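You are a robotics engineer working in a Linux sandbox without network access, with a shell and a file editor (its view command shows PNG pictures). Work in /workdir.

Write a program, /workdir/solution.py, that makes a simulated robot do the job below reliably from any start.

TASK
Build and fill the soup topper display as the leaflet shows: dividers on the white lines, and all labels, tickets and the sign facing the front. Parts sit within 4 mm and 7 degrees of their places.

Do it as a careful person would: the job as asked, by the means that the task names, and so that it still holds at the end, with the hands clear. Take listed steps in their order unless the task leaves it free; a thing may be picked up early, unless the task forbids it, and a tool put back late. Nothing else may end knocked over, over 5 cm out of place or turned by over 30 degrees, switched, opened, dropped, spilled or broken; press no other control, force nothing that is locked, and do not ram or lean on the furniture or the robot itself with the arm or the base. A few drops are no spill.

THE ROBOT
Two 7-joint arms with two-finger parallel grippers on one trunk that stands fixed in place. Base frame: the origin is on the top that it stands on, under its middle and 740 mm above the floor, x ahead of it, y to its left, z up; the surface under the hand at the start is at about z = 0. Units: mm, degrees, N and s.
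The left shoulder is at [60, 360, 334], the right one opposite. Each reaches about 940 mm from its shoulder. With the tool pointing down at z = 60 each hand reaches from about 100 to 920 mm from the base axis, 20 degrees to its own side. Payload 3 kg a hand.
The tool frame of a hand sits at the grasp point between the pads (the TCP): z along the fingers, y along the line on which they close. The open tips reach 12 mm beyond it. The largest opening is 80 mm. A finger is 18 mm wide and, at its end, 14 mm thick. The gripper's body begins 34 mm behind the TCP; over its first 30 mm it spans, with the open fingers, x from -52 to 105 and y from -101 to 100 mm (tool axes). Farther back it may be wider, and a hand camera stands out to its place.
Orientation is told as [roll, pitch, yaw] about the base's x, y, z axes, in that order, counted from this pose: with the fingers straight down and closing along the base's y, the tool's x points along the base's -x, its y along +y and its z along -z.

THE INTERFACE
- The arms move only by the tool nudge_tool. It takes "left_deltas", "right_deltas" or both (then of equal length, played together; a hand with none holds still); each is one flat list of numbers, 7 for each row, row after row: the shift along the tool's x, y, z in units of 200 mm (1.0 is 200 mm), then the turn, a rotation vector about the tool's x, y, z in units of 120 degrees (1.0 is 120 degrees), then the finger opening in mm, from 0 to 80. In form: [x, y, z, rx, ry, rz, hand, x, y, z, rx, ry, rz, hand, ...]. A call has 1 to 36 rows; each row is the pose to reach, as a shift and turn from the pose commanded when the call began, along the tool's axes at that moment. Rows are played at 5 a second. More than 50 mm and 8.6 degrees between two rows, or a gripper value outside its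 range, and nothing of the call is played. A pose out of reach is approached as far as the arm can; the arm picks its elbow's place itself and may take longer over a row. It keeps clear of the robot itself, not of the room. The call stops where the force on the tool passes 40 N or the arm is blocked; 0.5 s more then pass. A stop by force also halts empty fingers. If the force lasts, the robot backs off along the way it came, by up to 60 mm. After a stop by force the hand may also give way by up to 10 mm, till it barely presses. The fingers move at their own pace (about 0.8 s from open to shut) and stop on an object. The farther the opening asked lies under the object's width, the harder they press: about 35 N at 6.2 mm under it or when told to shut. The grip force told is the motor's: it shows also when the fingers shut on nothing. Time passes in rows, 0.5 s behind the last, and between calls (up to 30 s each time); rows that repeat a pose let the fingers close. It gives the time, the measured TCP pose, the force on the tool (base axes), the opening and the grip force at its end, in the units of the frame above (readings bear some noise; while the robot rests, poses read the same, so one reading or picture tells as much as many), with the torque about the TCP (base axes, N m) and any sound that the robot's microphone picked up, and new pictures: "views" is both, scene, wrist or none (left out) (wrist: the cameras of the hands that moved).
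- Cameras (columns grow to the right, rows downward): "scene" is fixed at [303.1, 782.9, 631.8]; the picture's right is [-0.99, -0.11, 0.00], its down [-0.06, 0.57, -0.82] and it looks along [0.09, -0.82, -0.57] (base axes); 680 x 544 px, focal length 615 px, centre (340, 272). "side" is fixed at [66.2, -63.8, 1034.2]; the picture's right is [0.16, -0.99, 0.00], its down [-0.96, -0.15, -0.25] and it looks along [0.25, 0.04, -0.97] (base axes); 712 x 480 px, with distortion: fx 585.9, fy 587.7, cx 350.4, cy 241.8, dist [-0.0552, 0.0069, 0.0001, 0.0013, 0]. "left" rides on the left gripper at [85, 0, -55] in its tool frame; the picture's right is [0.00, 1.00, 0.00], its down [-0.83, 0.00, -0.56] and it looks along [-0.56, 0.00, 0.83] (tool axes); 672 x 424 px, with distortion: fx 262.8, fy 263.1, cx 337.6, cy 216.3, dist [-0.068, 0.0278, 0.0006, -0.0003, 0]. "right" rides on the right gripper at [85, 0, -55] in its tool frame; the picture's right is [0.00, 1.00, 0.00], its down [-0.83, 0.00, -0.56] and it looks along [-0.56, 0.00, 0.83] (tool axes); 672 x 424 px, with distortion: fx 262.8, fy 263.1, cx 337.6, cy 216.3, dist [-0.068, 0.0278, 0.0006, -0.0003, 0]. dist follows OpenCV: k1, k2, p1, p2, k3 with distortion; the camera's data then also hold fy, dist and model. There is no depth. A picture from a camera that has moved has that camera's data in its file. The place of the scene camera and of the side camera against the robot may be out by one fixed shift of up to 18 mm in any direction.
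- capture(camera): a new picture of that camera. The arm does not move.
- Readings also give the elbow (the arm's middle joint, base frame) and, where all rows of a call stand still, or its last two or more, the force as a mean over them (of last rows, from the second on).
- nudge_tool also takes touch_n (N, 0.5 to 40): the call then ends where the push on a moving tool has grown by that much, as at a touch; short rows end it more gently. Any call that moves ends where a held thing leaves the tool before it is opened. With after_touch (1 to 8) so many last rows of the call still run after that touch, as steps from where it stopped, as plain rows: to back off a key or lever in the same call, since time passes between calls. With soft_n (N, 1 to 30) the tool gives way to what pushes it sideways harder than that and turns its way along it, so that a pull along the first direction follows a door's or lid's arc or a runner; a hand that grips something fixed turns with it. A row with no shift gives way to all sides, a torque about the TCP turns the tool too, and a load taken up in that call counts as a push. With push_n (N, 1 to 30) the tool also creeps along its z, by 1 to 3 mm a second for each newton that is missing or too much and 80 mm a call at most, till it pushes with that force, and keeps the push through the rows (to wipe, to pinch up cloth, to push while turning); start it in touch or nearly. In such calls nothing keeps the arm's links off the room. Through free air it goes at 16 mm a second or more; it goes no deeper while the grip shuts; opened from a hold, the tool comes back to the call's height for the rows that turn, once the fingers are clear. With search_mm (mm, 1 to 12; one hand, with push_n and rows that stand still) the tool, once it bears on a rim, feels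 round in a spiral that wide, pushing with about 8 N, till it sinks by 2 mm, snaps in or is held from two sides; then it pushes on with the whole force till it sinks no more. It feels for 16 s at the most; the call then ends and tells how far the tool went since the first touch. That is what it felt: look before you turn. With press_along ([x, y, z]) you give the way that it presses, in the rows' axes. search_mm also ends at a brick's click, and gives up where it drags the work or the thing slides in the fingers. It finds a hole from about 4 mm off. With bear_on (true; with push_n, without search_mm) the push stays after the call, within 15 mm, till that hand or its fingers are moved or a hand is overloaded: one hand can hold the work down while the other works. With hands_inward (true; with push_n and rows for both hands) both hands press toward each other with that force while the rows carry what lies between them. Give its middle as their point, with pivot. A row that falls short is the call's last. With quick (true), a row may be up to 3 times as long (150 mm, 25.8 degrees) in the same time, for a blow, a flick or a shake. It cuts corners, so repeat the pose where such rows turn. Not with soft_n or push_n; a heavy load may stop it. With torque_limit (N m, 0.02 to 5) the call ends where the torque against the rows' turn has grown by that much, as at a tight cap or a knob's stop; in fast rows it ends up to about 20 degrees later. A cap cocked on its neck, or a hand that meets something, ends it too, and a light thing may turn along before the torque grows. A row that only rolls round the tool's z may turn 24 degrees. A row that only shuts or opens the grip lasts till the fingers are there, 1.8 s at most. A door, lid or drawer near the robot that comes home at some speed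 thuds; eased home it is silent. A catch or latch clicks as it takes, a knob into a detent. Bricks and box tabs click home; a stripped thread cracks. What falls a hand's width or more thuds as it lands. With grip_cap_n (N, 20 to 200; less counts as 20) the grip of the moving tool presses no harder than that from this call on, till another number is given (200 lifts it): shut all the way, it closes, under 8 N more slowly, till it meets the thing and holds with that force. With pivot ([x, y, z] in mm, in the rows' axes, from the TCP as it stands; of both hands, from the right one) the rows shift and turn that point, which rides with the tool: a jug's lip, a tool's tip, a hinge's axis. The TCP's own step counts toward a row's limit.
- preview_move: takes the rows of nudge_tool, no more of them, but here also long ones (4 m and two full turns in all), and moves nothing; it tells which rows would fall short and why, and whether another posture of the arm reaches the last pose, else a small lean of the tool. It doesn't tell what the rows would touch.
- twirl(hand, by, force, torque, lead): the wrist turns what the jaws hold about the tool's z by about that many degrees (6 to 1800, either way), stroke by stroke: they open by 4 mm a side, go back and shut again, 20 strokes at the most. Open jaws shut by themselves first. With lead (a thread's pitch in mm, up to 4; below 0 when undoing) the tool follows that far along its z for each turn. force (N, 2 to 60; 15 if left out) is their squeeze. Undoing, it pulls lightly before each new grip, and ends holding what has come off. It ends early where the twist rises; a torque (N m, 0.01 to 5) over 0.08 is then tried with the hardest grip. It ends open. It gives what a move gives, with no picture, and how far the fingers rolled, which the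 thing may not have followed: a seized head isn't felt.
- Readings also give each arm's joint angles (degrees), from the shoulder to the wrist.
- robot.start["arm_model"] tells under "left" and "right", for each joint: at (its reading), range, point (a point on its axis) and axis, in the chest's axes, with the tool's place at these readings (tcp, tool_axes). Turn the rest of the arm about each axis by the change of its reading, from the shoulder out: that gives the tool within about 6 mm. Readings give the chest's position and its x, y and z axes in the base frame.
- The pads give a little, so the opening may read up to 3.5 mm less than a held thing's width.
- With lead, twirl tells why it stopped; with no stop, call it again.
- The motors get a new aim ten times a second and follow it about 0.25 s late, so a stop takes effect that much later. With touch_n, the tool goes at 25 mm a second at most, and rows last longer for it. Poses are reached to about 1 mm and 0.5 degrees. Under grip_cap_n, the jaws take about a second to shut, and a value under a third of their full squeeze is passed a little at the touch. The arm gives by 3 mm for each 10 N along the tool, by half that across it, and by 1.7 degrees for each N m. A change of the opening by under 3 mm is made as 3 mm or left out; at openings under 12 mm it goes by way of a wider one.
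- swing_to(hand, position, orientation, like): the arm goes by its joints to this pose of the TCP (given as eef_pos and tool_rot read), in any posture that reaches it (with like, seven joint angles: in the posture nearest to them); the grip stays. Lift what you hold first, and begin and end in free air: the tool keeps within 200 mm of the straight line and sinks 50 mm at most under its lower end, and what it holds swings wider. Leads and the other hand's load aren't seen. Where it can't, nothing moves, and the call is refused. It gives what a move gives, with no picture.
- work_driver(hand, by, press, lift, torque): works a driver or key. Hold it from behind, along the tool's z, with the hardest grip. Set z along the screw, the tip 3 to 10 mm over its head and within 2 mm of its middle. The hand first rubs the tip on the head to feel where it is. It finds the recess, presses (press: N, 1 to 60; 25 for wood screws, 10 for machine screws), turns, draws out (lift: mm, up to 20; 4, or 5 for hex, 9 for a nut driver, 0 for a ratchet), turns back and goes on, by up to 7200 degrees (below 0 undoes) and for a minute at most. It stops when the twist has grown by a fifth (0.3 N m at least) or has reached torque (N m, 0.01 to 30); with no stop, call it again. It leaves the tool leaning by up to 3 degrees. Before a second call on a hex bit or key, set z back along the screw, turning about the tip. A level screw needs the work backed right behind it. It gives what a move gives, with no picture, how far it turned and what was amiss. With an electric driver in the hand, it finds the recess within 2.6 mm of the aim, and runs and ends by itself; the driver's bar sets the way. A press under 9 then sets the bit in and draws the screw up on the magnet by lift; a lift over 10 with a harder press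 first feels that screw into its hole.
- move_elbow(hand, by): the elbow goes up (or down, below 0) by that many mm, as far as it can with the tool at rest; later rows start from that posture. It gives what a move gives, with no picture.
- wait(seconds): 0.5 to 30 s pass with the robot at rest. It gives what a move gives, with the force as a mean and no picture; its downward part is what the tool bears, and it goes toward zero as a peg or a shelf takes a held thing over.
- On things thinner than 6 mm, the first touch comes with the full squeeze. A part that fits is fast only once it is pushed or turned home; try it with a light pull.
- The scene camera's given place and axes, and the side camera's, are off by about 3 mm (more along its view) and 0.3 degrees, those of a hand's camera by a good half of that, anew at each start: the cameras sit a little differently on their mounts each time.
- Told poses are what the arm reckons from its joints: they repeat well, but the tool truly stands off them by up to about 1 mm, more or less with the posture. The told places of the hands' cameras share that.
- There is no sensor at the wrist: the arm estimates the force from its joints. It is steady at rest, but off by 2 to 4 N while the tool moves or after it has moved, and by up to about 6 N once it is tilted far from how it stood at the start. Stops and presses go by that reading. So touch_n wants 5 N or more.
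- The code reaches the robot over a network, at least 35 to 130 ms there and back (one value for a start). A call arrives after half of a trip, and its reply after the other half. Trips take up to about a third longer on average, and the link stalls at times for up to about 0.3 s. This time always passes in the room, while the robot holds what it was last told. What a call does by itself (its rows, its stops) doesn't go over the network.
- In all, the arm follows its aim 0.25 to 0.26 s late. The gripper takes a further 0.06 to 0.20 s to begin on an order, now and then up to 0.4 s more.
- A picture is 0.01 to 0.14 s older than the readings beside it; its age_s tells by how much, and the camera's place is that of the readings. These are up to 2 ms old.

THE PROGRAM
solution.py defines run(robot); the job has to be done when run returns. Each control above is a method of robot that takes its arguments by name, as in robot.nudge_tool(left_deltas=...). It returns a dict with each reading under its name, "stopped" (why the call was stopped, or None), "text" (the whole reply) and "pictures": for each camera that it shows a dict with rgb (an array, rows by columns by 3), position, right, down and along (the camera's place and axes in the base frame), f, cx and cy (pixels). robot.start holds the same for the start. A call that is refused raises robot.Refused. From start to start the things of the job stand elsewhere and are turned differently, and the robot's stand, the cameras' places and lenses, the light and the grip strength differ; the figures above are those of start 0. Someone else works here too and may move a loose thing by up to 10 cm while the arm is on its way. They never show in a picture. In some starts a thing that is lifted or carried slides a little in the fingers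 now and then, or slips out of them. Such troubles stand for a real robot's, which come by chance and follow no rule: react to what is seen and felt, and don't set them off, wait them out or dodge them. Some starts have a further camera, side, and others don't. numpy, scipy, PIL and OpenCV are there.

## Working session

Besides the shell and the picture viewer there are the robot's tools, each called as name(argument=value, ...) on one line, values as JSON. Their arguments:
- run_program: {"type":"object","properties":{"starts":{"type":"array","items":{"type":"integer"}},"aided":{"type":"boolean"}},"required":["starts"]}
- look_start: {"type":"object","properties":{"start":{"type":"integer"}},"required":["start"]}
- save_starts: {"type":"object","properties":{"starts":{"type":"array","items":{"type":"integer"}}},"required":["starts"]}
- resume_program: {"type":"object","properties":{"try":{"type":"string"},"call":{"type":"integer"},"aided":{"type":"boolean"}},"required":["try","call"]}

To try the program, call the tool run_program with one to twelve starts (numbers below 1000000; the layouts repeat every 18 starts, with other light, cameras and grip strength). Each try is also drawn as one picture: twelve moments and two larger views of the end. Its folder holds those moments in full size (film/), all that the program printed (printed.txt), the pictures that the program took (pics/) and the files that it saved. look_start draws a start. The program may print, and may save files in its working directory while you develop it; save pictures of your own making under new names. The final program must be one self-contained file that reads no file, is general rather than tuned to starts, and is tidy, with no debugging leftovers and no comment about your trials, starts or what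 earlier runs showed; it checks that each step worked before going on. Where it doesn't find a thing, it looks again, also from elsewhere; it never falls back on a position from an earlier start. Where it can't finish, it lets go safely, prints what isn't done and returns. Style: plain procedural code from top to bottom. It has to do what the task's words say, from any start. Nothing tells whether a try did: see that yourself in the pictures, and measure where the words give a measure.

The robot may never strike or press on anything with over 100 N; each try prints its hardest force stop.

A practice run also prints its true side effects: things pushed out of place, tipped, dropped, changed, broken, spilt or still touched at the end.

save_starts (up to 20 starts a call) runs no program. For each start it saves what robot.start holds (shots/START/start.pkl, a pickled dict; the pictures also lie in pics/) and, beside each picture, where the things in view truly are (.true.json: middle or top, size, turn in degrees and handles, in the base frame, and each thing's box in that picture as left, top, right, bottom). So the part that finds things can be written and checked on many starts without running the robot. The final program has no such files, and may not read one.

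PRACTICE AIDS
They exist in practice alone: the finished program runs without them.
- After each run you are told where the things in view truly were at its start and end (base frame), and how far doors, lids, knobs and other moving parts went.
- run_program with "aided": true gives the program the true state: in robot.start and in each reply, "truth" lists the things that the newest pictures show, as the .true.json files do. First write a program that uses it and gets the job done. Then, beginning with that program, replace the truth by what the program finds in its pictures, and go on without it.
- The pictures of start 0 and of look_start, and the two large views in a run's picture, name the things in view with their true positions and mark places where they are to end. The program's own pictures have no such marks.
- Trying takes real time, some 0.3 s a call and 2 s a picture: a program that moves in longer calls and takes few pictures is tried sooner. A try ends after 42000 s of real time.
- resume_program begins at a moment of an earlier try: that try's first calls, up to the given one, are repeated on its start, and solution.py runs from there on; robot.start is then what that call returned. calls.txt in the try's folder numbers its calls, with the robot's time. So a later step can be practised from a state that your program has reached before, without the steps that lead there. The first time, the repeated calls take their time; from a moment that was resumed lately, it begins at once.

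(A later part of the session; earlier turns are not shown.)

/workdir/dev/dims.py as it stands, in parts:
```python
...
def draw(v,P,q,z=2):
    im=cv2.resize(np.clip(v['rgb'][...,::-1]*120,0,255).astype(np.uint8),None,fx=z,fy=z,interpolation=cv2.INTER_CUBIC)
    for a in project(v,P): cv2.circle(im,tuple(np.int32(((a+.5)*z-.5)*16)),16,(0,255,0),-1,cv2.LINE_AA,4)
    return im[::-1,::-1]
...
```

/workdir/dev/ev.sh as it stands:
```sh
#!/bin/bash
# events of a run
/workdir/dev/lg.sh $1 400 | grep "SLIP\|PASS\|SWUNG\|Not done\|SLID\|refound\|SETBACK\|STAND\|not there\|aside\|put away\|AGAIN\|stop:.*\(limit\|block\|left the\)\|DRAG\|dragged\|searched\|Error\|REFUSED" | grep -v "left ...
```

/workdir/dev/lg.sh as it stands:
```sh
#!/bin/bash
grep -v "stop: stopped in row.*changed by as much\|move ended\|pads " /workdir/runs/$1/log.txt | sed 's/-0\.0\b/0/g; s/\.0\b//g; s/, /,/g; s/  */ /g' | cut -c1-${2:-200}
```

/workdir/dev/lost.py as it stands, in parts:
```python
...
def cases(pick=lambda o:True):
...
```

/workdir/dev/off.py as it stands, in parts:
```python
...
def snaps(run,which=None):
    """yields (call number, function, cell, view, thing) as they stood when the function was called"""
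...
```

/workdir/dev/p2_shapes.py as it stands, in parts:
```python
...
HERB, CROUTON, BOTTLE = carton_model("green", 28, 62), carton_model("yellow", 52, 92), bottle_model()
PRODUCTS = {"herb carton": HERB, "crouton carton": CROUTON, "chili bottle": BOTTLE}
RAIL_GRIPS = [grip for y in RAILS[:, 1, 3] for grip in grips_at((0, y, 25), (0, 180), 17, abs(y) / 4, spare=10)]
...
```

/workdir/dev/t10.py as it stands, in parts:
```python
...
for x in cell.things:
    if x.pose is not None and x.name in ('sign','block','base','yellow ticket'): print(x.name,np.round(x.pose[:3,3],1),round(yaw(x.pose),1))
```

```bash
cd /workdir/dev && for s in 38 39; do echo "== $s"; ./ev.sh 024_start$s 120 | grep -v "STAND\|dragged\|REFUSED" | sed 's/green ticket/gt/; s/crouton carton/cc/; s/yellow ticket/yt/' | head -38; done
```

```text
== 38
[26] SLIP divider [363.8,162.4,45.3] 17.9
[43] refound divider [362.5,204.2,11.1] up [0,-0.9,0.3] None ERR [0.5,0.2,2.1] -2.7 tilt 70.4/70
[49] DRAG divider left [362.5,204.2,27.9,0,0,0] [385,165.2,27.9,0,0,0]
[78] refound divider [366.9,197.8,9.8] up [0,-1,0.3] None ERR [-0.1,0.8,2.8] -1.5 tilt 72.5/74
[89] DRAG divider left [366.9,197.8,26.6,0,0,0] [398.7,165.9,26.6,0,0,0]
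[92] stop 5 (left hand): at 40 N 
[118] refound divider [367,198.1,9.9] up [0,-0.9,0.3] None ERR [1,1.1,2.9] -0.3 tilt 71.3/73
[128] DRAG divider left [367,198.1,26.8,0,0,0] [398.8,166.2,26.8,0,0,0]
[131] stop 8 (left hand): at 40 N 
[157] refound divider [368,195.9,5.4] up [0,-1,0] None ERR [0,0.9,3.4] -0.3 tilt 90.9/90
[168] DRAG divider left [368,195.9,17,0,0,-210] [399.8,164.1,17,0,0,-210]
[201] refound divider [398,165.8,5] up [0,-1,0] None ERR [0,0.8,3] 0.5 tilt 91.7/90
[233] stop 6 (right hand): the held thing left the tool; the commanded pose is now the measured one
[233] SLIP divider [420.6,107.7,83.9] 0
[250] refound divider [414.5,157.1,4.5] up [0,-1,0] None ERR [-0.5,0.1,2.5] -0.2 tilt 91.1/90
[265] PASS divider right [427.6,-11.8,218.3,32.4,5.7,-8.3] [371.7,11.7,222.7,-57.1,0.5,0.3]
[275] put away divider [358.6,244.1,11.2] 13.9
[275] put away divider [368.3,-63.4,11.8] 14
[275] put away divider [368.2,-27.4,11.8] 14
[275] put away divider [368.1,32.6,11.9] 14
[279] put away divider [368.1,80.6,12] 14
[282] put away divider [368.3,-63.4,11.8] 14
[282] put away divider [368.2,-27.4,11.8] 14
[282] put away divider [368.1,32.6,11.9] 14
[330] aside: cc [368.7,-136.5,0]
[414] SLIDE right [335.5,280.2,25,0,0,33.6] [355.5,265.2,25,0,0,33.6]
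[441] SLIP yt [288,2.7,41.9] 17.5
[475] refound yt [264.6,58.3,10.1] up [0.9,-0.4,0.1] None ERR [-0.4,0.3,2.1] -98 tilt 87/92
[481] SETBACK there is no clear way for the right hand
[486] SWUNG right [54,3,-6,116,10,68,-136] [6,9,0,121,0,49,6]
[492] DRAG yt left [264.6,58.3,25.6,0,0,0] [252.1,80,25.6,0,0,0]
[524] refound yt [259.3,61.7,3.7] up [1,0,0] None ERR [0.3,0.7,1.7] -55.9 tilt 90.6/90
[550] PASS yt right [400,-9.4,214.5,56.8,-24.2,14.8] [400.4,8.4,224.4,-51.3,35.6,25.1]
[560] put away yt [290.3,-45.8,11.2] 68.3
[564] put away yt [290.2,2.2,11.2] 68.3
[567] put away yt [290.1,56.2,11.1] 76.1
[570] put away yt [290.3,-45.8,11.2] 88.3
[570] put away yt [290.2,2.2,11.2] 88.3
== 39
[80] held divider 1 ERR [0.9,0.2,15.9] -0.1 tilt 0.1/0 SLID [1,16,0]
[82] held divider 2 ERR [1.2,0.4,16.3] -0.1 tilt 0.1/0 SLID [1,16,0]
[127] SLIDE right [276.5,224.7,25,0,0,-6.7] [362.2,225.6,25,0,0,-18.7]
[149] aside: cc [243.2,-11.1,0]
[259] SLIDE right [361.9,229.7,25,0,0,-18.1] [277.6,227.9,25,0,0,-6.2]
[298] aside: cc [179.8,-62.9,0]
[356] SLIP cc [439.6,1.8,123.1] 66.1
[403] refound cc [503.4,-159.6,21.5] up [1,0,0] None ERR [-0.6,-0.6,1.5] 124.7 tilt 90.4/90
[409] SETBACK the cc is not where it was
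[498] SETBACK the cc is not to be seen
[499] SWUNG right [41,-17,-27,163,-2,21,-33] [0,-4,0,128,0,55,0]
[566] refound cc [627.2,-22.2,73.2] up [0.6,0.5,-0.6] None ERR [123.2,136.8,53.2] 109.8 tilt 127.3/90
[576] DRAG cc right [620.4,-22.2,138.8,0,35,180] [620.4,2.8,138.8,0,35,180]
[647] SETBACK the cc is not to be seen
[725] SWUNG right [-2,-29,1,137,19,79,64] [2,-4,-2,128,0,56,0]
[801] SETBACK the cc is not to be seen
[891] SETBACK the cc is not to be seen
[892] SWUNG right [-10,-30,8,137,22,81,61] [-6,-4,5,128,0,56,-1]
[984] SETBACK the cc is not to be seen
[1074] SETBACK the cc is not to be seen
[1075] SWUNG right [-3,-29,2,137,20,79,63] [1,-4,-2,128,0,56,-1]
[1143] SETBACK the cc is not to be seen
[1220] SWUNG right [-2,-29,1,137,20,79,64] [2,-4,-2,128,0,56,0]
[1311] SETBACK the cc is not to be seen
[1400] SETBACK the cc is not to be seen
[1401] SWUNG right [-4,-29,3,137,20,79,63] [0,-4,0,128,0,56,0]
[1468] SETBACK the cc is not to be seen
[1559] SWUNG right [-4,-29,3,137,20,80,63] [0,-4,0,128,0,56,0]
[1624] SETBACK the cc is not to be seen
[1702] SWUNG right [-1,-29,1,137,19,79,63] [2,-4,-3,128,0,56,0]
[1777] SETBACK the cc is not to be seen
[1852] SWUNG right [-2,-29,1,137,19,79,64] [1,-4,-2,128,0,56,0]
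[1942] SETBACK the cc is not to be seen
```

```bash
cd /workdir/dev && ./lg.sh 024_start39 150 | sed -n '/^\[403\] refound/,/^\[498\]/p' | grep -v "unwound\|preview\|cannot follow" | awk '!/might be/ || ++k%12==1' | cut -c1-150 | head -16; python3 lost.py; python3 t57.py d 024_39:403 | tail -2;  python3 - <<'E'
from lost import *
print([t for t,*_ in cases(lambda o:o['run']=='024_start39')])
for n,f,cell,v,t in snaps('024_start39'):
    if 403<n<500 and f!='locate_load': print(n,f,cell.args[0],[np.int32(w.tool[:3,3]).tolist() for w in cell.views])
    if n==409: im=draw(cell,v,[t],1); cv2.imwrite('/workdir/view/b.png',im)
E
```

```text
[403] refound crouton carton [503.4,-159.6,21.5] up [1,0,0] None ERR [-0.6,-0.6,1.5] 124.7 tilt 90.4/90
[403] STAND UP crouton carton
[403] try crouton carton right [525.8,-182.5,20.9,0,20,-45.6] [627.4,-360.7,20,0,20,-45.6] width 52 cost 102.6 room 0.1
[409] crouton carton [471.2,-126.8,20.9] -100.3 support 0.00 match 0.00 0 ERR [-0.6,-0.6,0.6] 124.7 tilt 90.4/90
[409] SETBACK the crouton carton is not where it was
[498] SETBACK the crouton carton is not to be seen
024_start36 1; 024_start38 12; 024_start39 3; 024_start43 6; ['d', '024_39:403'] carton 1/1 7s

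['024_39:370', '024_39:403', '024_39:541']
409 locate () [[535, -192, 83]]
437 find_anyhow ([(np.float64(313.41856472110885), np.float64(693.4185647211089)), (np.float64(-349.62308184632536), np.float64(30.376918153674666))],) [[392, -158, 190], [521, -269, 189], [510, -131, 190], [431, -243, 190]]
498 find_anyhow ([(np.float64(313.7958845260674), np.float64(693.7958845260674)), (np.float64(-348.53980370966116), np.float64(31.460196290338843))],) [[394, -156, 190], [521, -267, 189], [509, -130, 190], [432, -242, 190]]
```

View /workdir/view/b.png

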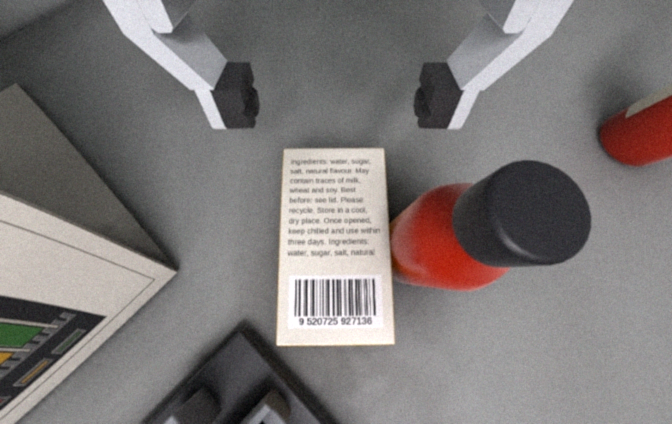

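```bash
cd /workdir && wc -l dev/p*.py && cat dev/p0*.py dev/p1*.py dev/p2*.py
```

```text
    32 dev/p0_head.py
   133 dev/p1_geom.py
   215 dev/p2_shapes.py
   176 dev/p3_move.py
   387 dev/p4_see.py
   252 dev/p5_room.py
   404 dev/p6_find.py
   365 dev/p7_plan.py
   442 dev/p8_do.py
     8 dev/posture.py
  2414 total
"""Build and fill the soup topper display.

Everything is found with the hand cameras by fitting solid models to the pictures. Each part is
looked at before it is gripped, measured in the fingers and against the base before it is set in,
and checked once it is let go. Units are mm, degrees and N. A thing's own frame has its origin
under its middle, z up and its front towards -x.
"""
from contextlib import suppress
from functools import lru_cache
from itertools import islice
from types import SimpleNamespace

import cv2
import numpy as np
from scipy.ndimage import gaussian_filter1d, maximum_filter1d
from scipy.optimize import linear_sum_assignment
from scipy.spatial import cKDTree
from scipy.spatial.distance import cdist
from scipy.spatial.transform import Rotation


class Record(SimpleNamespace):
    """Named fields; two records are equal only if they are the same one."""
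    __eq__, __ne__, __hash__ = object.__eq__, object.__ne__, object.__hash__


class Setback(Exception):
    """A step went wrong; the program looks at things anew and tries again."""


class NoWay(Setback):
    """A hand cannot get to a place; nothing has moved."""
# ---------------------------------------------------------------- geometry

NEARLY_ONE = np.cos(np.radians(8))


def frame(position=(0, 0, 0), angles=(0, 0, 0)):
    """4x4 pose from a position and roll, pitch, yaw; also for arrays of them."""
    angles = np.asarray(angles, float)
    shape = np.broadcast_shapes(np.shape(position), angles.shape)[:-1]
    pose = np.tile(np.eye(4), (*shape, 1, 1))
    pose[..., :3, :3] = Rotation.from_euler("xyz", angles, degrees=True).as_matrix()
    pose[..., :3, 3] = position
    return pose


def apply(pose, points):
    return np.asarray(points, float) @ pose[:3, :3].T + pose[:3, 3]


def raised(pose, height):
    return frame((0, 0, height)) @ pose


def heading(pose):
    return np.degrees(np.arctan2(pose[1, 0], pose[0, 0]))


def level(pose):
    """The pose set flat on the bench."""
    return frame((*pose[:2, 3], 0), (0, 0, heading(pose)))


def straightened(pose, least=NEARLY_ONE):
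    """The pose without a slight lean: an axis that is nearly vertical becomes vertical."""
    axis = np.argmax(np.abs(pose[2, :3]))
    new = pose.copy()
    if abs(pose[2, axis]) > least:
        turn = Rotation.align_vectors([(0, 0, np.sign(pose[2, axis]))], [pose[:3, axis]])[0]
        new[:3, :3] = turn.as_matrix() @ pose[:3, :3]
    return new


def is_upright(pose):
    return pose[2, 2] > NEARLY_ONE


def from_axes(position, y, z):
    pose = frame(position)
    pose[:3, :3] = np.c_[np.cross(y, z), y, z]
    return pose


def gap(a, b):
    """Distance and angle between two poses."""
    cosine = (np.sum(a[:3, :3] * b[:3, :3]) - 1) / 2
    return float(np.linalg.norm(a[:3, 3] - b[:3, 3])), float(np.degrees(np.arccos(np.clip(cosine, -1, 1))))


def wrap(angle):
    return (angle + 180.0) % 360.0 - 180.0


def unit(vectors):
    return vectors / np.maximum(np.linalg.norm(vectors, axis=-1, keepdims=True), 1e-9)


def span(middle, width):
    return middle - width / 2, middle + width / 2


def grid(*axes):
    return np.stack(np.meshgrid(*axes, indexing="ij"), -1).reshape(-1, len(axes)).astype(float)


def every_face(centre, normal):
    return True


def top_face(centre, normal):
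    return normal[2] > 0.9


def no_face(centre, normal):
    return False


def loft(rings, lit=no_face, tint=(0, 0, 0), step=4.0):
    """A convex solid through stacked rings of corners, with sample points on its edges and faces.

    lit(centre, normal) tells which faces stand out, and tint is the mix of red, green and blue
    in which they are brighter than what lies around them. A row of edges holds a point, the
    edge's direction, the normals of its two faces, whether these are lit, the tint and a weight.
    A row of spots holds a point, its normal, its area and whether it is lit."""
    rings = np.asarray(rings, float)
    count = rings.shape[1]
    corners = rings.reshape(-1, 3)
    faces = [list(range(count))[::-1], list(range(len(corners) - count, len(corners)))]
    for k in range(0, len(corners) - count, count):
        faces += [[k + i, k + (i + 1) % count, k + count + (i + 1) % count, k + count + i] for i in range(count)]
    centres = np.array([corners[face].mean(0) for face in faces])
    normals = unit(np.array([np.cross(corners[face], corners[np.roll(face, -1)]).sum(0) for face in faces]))
    shown = [bool(lit(centre, normal)) for centre, normal in zip(centres, normals)]
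    owner = {(face[i - 1], face[i]): k for k, face in enumerate(faces) for i in range(len(face))}
    edges, spots = [], []
    for (i, j), a in owner.items():
        b = owner[(j, i)]
        if i < j:
            along = corners[j] - corners[i]
            n = max(1, int(np.linalg.norm(along) / step + 0.5))
            shares = (0.35, 0.45, 0.55, 0.65) if count == 4 and n == 1 else (np.arange(n) + 0.5) / n
            edges += [[*(corners[i] + along * share), *unit(along), *normals[a], *normals[b],
                       shown[a], shown[b], *tint, len(shares) ** -0.5] for share in shares]
    for face, centre, normal, show in zip(faces, centres, normals, shown):
        quads = [corners[face]] if len(face) == 4 else [
            np.array([centre, centre, corners[face[i - 1]], corners[face[i]]]) for i in range(len(face))]
        for a, b, c, d in quads:
            area = np.linalg.norm(np.cross(c - a, d - b)) / 2
            nu, nv = [max(1, int(np.linalg.norm(side) / (2 * step) + 0.7)) for side in (c - d, d - a)]
            spots += [[*((a + (b - a) * u) * (1 - v) + (d + (c - d) * u) * v), *normal, area / (nu * nv), show]
                      for u in (np.arange(nu) + 0.5) / nu for v in (np.arange(nv) + 0.5) / nv]
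    return Record(planes=np.c_[normals, (normals * centres).sum(1)], corners=corners,
                  edges=np.array(edges), spots=np.array(spots))


def box(xs, ys, zs, *looks, **options):
    (x0, x1), (y0, y1) = sorted(xs), sorted(ys)
    return loft([[(x0, y0, z), (x1, y0, z), (x1, y1, z), (x0, y1, z)] for z in zs], *looks, **options)


def lathe(profile, *looks, sides, **options):
    turn = np.arange(sides) * 2 * np.pi / sides
    rings = [np.c_[r * np.cos(turn), r * np.sin(turn), np.full(sides, z)] for r, z in profile]
    return loft(rings, *looks, **options)
# ---------------------------------------------------------------- the things and their places

DOWN = np.diag([-1.0, 1.0, -1.0, 1.0])  # the tool with all three angles at zero
FLIPS = frame(angles=[(0, 0, 0), (0, 0, 180), (180, 0, 0), (0, 180, 0)])

BRIGHT, DARK = (0.33, 0.33, 0.33), (-0.33, -0.33, -0.33)
TINT = {"red": (1, -0.5, -0.5), "yellow": (0, 1, -1), "green": (-1.3, 2, -0.7), "teal": (-2.5, 2.5, 0),
        "wood": (1, 0, -1), "white": (0, 0, 1), "paper": (3, 0, -2.7), "grey": (-1.5, 0, 0.9)}
HUES = {"red": (4, 13, 0.33), "yellow": (45, 10, 0.45), "green": (102, 28, 0.2), "teal": (146, 18, 0.14),
        "wood": (27, 8, 0.2)}  # hue, its leeway, least saturation

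FLOOR = 12.0  # top of the base plate
LINES = (-72.0, -36.0, 24.0, 72.0)
LANES = {"green": -54.0, "yellow": -6.0, "red": 48.0}
TICKET_X, SIGN_X, PRODUCT_X, TEETH_X = -79.0, 75.0, 21.5, 43.0

BLOCK_TOP = 10.0
RAILS = frame([(0, y, BLOCK_TOP) for y in (-63, -21, 21, 63)])  # where the block holds the dividers,
HOLDERS = frame([(-98, y, BLOCK_TOP) for y in (-63, 0, 63)])  # the tickets
STAND = frame((98, 0, BLOCK_TOP))  # and the sign

BACK_WALL, RIGHT_WALL, LEFT_EDGE, FRONT_EDGE = 375.0, -600.0, 600.0, -400.0  # of the bench, from the base


def grips_at(point, bearings, width, cost=0.0, spare=12.0):
    """Tool poses in a thing's frame: at one point, from the given bearings and at every pitch."""
    return [Record(pose=frame(point, (0, pitch, bearing)) @ DOWN, width=width, cost=cost, spare=spare, sink=0)
            for bearing in bearings for pitch in range(-180, 180, 10)]


def model(colour, size, solids, grips=(), pinches=(), prints=(), squeeze=200, fill=1):
    """A kind of thing. Its first solid is the one that shows its colour.

    grips are for when it stands; pinches (a point and an axis) tell where it can be held when it has
    fallen. prints holds the ink on its front and on its back: half width, bottom and top of each
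    patch as shares of the face, and how dense it is. Gaps in its colour of up to fill pixels are closed."""
    edges = np.vstack([solid.edges for solid in solids])
    spots = np.random.default_rng(0).permutation(solids[0].spots[solids[0].spots[:, 7] > 0])
    spots[:, 6] *= max(1, len(spots) / 600)
    cloud = np.vstack([edges[:, :3]] + [np.r_[solid.corners, solid.spots[:, :3]] for solid in solids])
    cloud = cloud[np.unique(np.round(cloud / 3), axis=0, return_index=True)[1]]
    bounds = np.array([np.c_[solid.corners.min(0), solid.corners.max(0)].ravel() for solid in solids])
    return Record(colour=colour, size=np.array(size, float), middle=np.array([0, 0, size[2] / 2]),
                  heart=bounds[0].reshape(3, 2).mean(1), solids=solids, bounds=bounds, cloud=cloud,
                  spots=spots[:600], edges=edges[edges[:, 12:14].any(1)],
                  grips=grips, pinches=pinches, prints=prints, squeeze=squeeze, fill=fill)


def base_model():
    solids = [box((-90, 90), (-100, 100), (0, FLOOR), every_face, DARK, step=7)]
    solids += [box((-40, 40), span(y, 3), (FLOOR - 0.1, FLOOR), top_face, BRIGHT, step=7) for y in LINES]
    for side in (1, -1):
        solids.append(box((side * 53.3, side * 57), (-94, 94), (FLOOR, 30.5), top_face, BRIGHT, step=7))
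        solids += [box((side * TEETH_X, side * 53.3), span(y, 7), (FLOOR, 27.6), top_face, BRIGHT)
                   for y in range(-90, 91, 12)]
        solids.append(box(span(SIGN_X, 14.8), span(side * 60, 16.7), (FLOOR, 40.6), top_face, BRIGHT, step=3))
        solids.append(box(span(SIGN_X, 7.1), span(side * 60, 9.2), (40.5, 40.6), top_face, DARK, step=3))
    for y in LANES.values():
        solids.append(box(span(TICKET_X, 10.9), span(y, 39.7), (FLOOR, 23.4), top_face, BRIGHT))
        solids.append(box(span(TICKET_X, 4.4), span(y, 33.3), (23.3, 23.4), top_face, DARK))
    kind = model("dark", (180, 200, FLOOR), solids, fill=11)
    x, z = np.abs(kind.edges[:, 0]), kind.edges[:, 2]
    kind.edges = kind.edges[~((x > 52) & (x < 54) & (z > 20))]  # where the teeth meet the walls
    return kind


def block_model():
    solids = [box((-115, 115), (-90, 90), (0, BLOCK_TOP), every_face, TINT["wood"], step=8)]
    solids += [box((-30, 30), span(y, 17), (BLOCK_TOP, 20)) for y in RAILS[:, 1, 3]]
    solids += [box(span(x, 12), span(y, 41), (BLOCK_TOP, 20)) for x, y in HOLDERS[:, :2, 3]]
    solids += [box(span(STAND[0, 3], 15), span(y, 17), (BLOCK_TOP, 36)) for y in (-60, 60)]
    return model("wood", (230, 180, BLOCK_TOP), solids, fill=15)


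def leaflet_model():
    rings = [[(x0, -210, z), (x1, -210, z), (x1, 210, z), (x0, 210, z)] for x0, x1, z in ((-96, 96, 0), (68, 76, 265))]
    solid = loft(rings, lambda centre, normal: normal[0] < -0.5, TINT["paper"], step=12)
    return model("paper", (192, 420, 265), [solid], fill=31)


def divider_model():
    solids = [box((-52, 52), (-2, 2), (0, 38), every_face, TINT["white"])]
    grips = [grip for x in (0, -25, 25) for grip in grips_at((x, 0, 31), (0, 180), 4, abs(x))]
    pinches = [((x, 0, 19), (0, 0, 1), 38) for x in (-34, 34, -46, 46, -20, 20, 0)]
    pinches += [((x, 0, z), (0, 1, 0), 4) for x in (0, -22, 22, -44, 44) for z in (7, 31)]
    return model("white", (104, 4, 38), solids, grips, pinches)


def ticket_model(colour):
    solid = box((-1.5, 1.5), (-16, 16), (0, 40), every_face, TINT[colour], step=2.5)
    grips = grips_at((0, 0, 35), (90, -90), 3) + grips_at((0, 0, 35), (0, 180), 32, 90, spare=8)
    pinches = [((0, 0, z), (0, 1, 0), 32) for z in (30, 12)] + [((0, 0, z), (1, 0, 0), 3) for z in (35, 5)]
    pinches += [((0, y, 20), (1, 0, 0), 3) for y in (-11, 11)] + [((0, 0, 20), (0, 0, 1), 40)]
    prints = ([(0.44, 0.34, 0.63, 0.8), (0.3, 0.69, 0.79, 0.4), (0.3, 0.86, 0.96, 0.4)], [])
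    return model(colour, (3, 32, 40), [solid], grips, pinches, prints, fill=17)


def sign_model():
    solids = [box((-3, 3), (-85, 85), (102, 146), every_face, TINT["teal"])]
    solids += [box((-3, 3), span(y, 8), (0, 102), every_face, TINT["grey"]) for y in (-60, 60)]
    grips = [grip for side in (1, -1) for grip in grips_at((0, side * 25, 134), (-90 * side,), 6, spare=24)]
    pinches = [((0, y, 124), (0, 0, 1), 44) for y in (-38, 38, 0)]
    pinches += [((0, y, z), (1, 0, 0), 6) for y, z in ((-25, 134), (25, 134), (-73, 124), (73, 124))]
    pinches += [((0, y, 75), (0, 1, 0), 8) for y in (-60, 60)]
    return model("teal", (6, 170, 146), solids, grips, pinches, ([(0.44, 0.3, 0.7, 0.5)], []), fill=13)


def carton_model(colour, width, height):
    solid = box((-20, 20), span(0, width), (0, height), lambda c, n: n[0] < 0.5, TINT[colour])
    grips = grips_at((0, 0, height - 8), (0, 180), width, spare=14)
    grips += grips_at((0, 0, height - 8), (90, -90), 40, 15, spare=14)
    pinches = [((0, 0, z), axis, across) for z in (height - 14, height / 2, 14)
               for axis, across in (((1, 0, 0), 40), ((0, 1, 0), width))]
    front = [(0.36, 0.88, 0.94, 0.3), (0.27, 0.7, 0.81, 0.6), (0.32, 0.53, 0.65, 0.6), (0.14, 0.34, 0.45, 0.25),
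             (0.2, 0.23, 0.33, 0.9)]
    back = [(0.42, 0.4, 0.95, 0.1), (0.34, 0.11, 0.29, 0.45)]
    return model(colour, (40, width, height), [solid], grips, pinches, (front, back), squeeze=20)


def bottle_model():
    def unlabelled(centre, normal):
        return not (16 < centre[2] < 63 and normal[0] < -np.cos(np.radians(66.3)))

    profile = [(18, 0), (20, 3), (20, 16), (20, 63), (20, 70), (15.3, 82), (11, 89)]
    body = lathe(profile, unlabelled, TINT["red"], sides=38, step=5)
    cap = lathe([(12.3, 89), (12.3, 106)], every_face, DARK, sides=24)
    body.spots = body.spots[body.spots[:, 2] < 82]  # the cap hides the neck
    grips = [grip for bearing in range(-180, 180, 20)  # the label's edge shows best from a little aside
             for grip in grips_at((0, 0, 105), (bearing,), 24.6, abs(abs(bearing) - 40) / 2, spare=14)]
    turns = np.radians(np.arange(0, 180, 15))
    pinches = [((0, 0, z), (np.cos(turn), np.sin(turn), 0), across)
               for z, across in ((97, 24.6), (55, 40), (25, 40)) for turn in turns]
    return model("red", (40, 40, 106), [body, cap], grips, pinches)


def pad_edges(opening):
    """Edges of the dark finger pads that the hand's camera sees, in the tool frame, as loft gives edges."""
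    lines = (((9.2, 2, 8.8), (9.2, 7.5, 8.8)), ((9.2, 9, 7.3), (9.2, 9, -4.7)),
             ((7.2, 7.9, -6.15), (-6, 7.9, -6.15)), ((-8, 6.9, -6.15), (-8, 2, -6.15)))
    rows = []
    for side in (1, -1):
        for start, end in (np.array(lines) + (0, opening / 2, 0)) * (1, side, 1):
            rows += [[*point, *unit(start - end) * side, 1, 0, -1, 0, 0, 0, 1, 0, *DARK, 1]
                     for point in np.linspace(start, end, 6)]
    return np.array(rows)


BASE, BLOCK, LEAFLET, DIVIDER, SIGN = base_model(), block_model(), leaflet_model(), divider_model(), sign_model()
PLATE = model("dark", BASE.size, BASE.solids[:1], fill=BASE.fill)
TICKETS = {colour: ticket_model(colour) for colour in LANES}
HERB, CROUTON, BOTTLE = carton_model("green", 28, 62), carton_model("yellow", 52, 92), bottle_model()
PRODUCTS = {"herb carton": HERB, "crouton carton": CROUTON, "chili bottle": BOTTLE}
RAIL_GRIPS = [grip for y in RAILS[:, 1, 3] for grip in grips_at((0, y, 25), (0, 180), 17, abs(y) / 4, spare=10)]
ARM_FOOT = model(None, (150, 150, 400), [lathe([(72, 0), (58, 80), (58, 400)], sides=20, step=8)])
MAST = model(None, (110, 110, 900), [lathe([(52, 0), (52, 45), (45, 105)], sides=16, step=8),
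                                     box((-130, 45), (-36, 36), (50, 110), step=8),
                                     box((-90, -25), (-25, 25), (110, 900), step=12)])


def new_thing(name, kind, pose=None):
    """A thing on the bench. If the base or block carries it, on is that one and place its seat there.

    If a hand holds it, in_tool is its pose in that hand. Its pose is None while it is lost.
    misses are the tool poses at which the fingers have failed to get it, drawn_from the places of its drags."""
    return Record(name=name, kind=kind, pose=pose, last_pose=pose, on=None, place=None,
                  hand=None, in_tool=None, grip=None, views=[], misses=[], drawn_from=[])


def lose(thing):
    thing.pose, thing.on, thing.place, thing.hand, thing.views = None, None, None, None, []


def put(cell, thing, pose):
    """Note a new pose of a thing, and of all that it carries."""
    for other in cell.things:
        if other.on is thing and other.pose is not None:
            put(cell, other, pose @ np.linalg.inv(thing.last_pose) @ other.pose)
    thing.pose = thing.last_pose = pose


def settled(kind, pose):
    """The pose let down on the bench, if it is just above it."""
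    lowest = apply(pose, kind.cloud)[:, 2].min()
    return raised(pose, -lowest) if lowest < 5 else pose


def resting(kind, pose):
    """The pose moved, without a turn, to lie on the bench with its coloured part over the origin."""
    return frame((*-apply(pose, kind.heart)[:2], -apply(pose, kind.cloud)[:, 2].min())) @ pose


def flips_of(kind, pose):
    """The four poses in which a thing's coloured part takes up the same room."""
    return list(pose @ frame(kind.heart) @ FLIPS @ frame(-kind.heart))


def height_of(thing):
    return apply(thing.pose, thing.kind.middle)[2]


def others(cell, *but):
    return [thing for thing in cell.things if thing.pose is not None and thing not in but]


def is_product(thing):
    return thing.kind in PRODUCTS.values()


def new_seat(carrier, place, cost=0.0):
    """A place for a thing, in the frame of the base or the block, or with no carrier on the bench."""
    return Record(carrier=carrier, place=place, cost=cost)


def seat_pose(seat):
    return seat.place if seat.carrier is None else seat.carrier.pose @ seat.place
```

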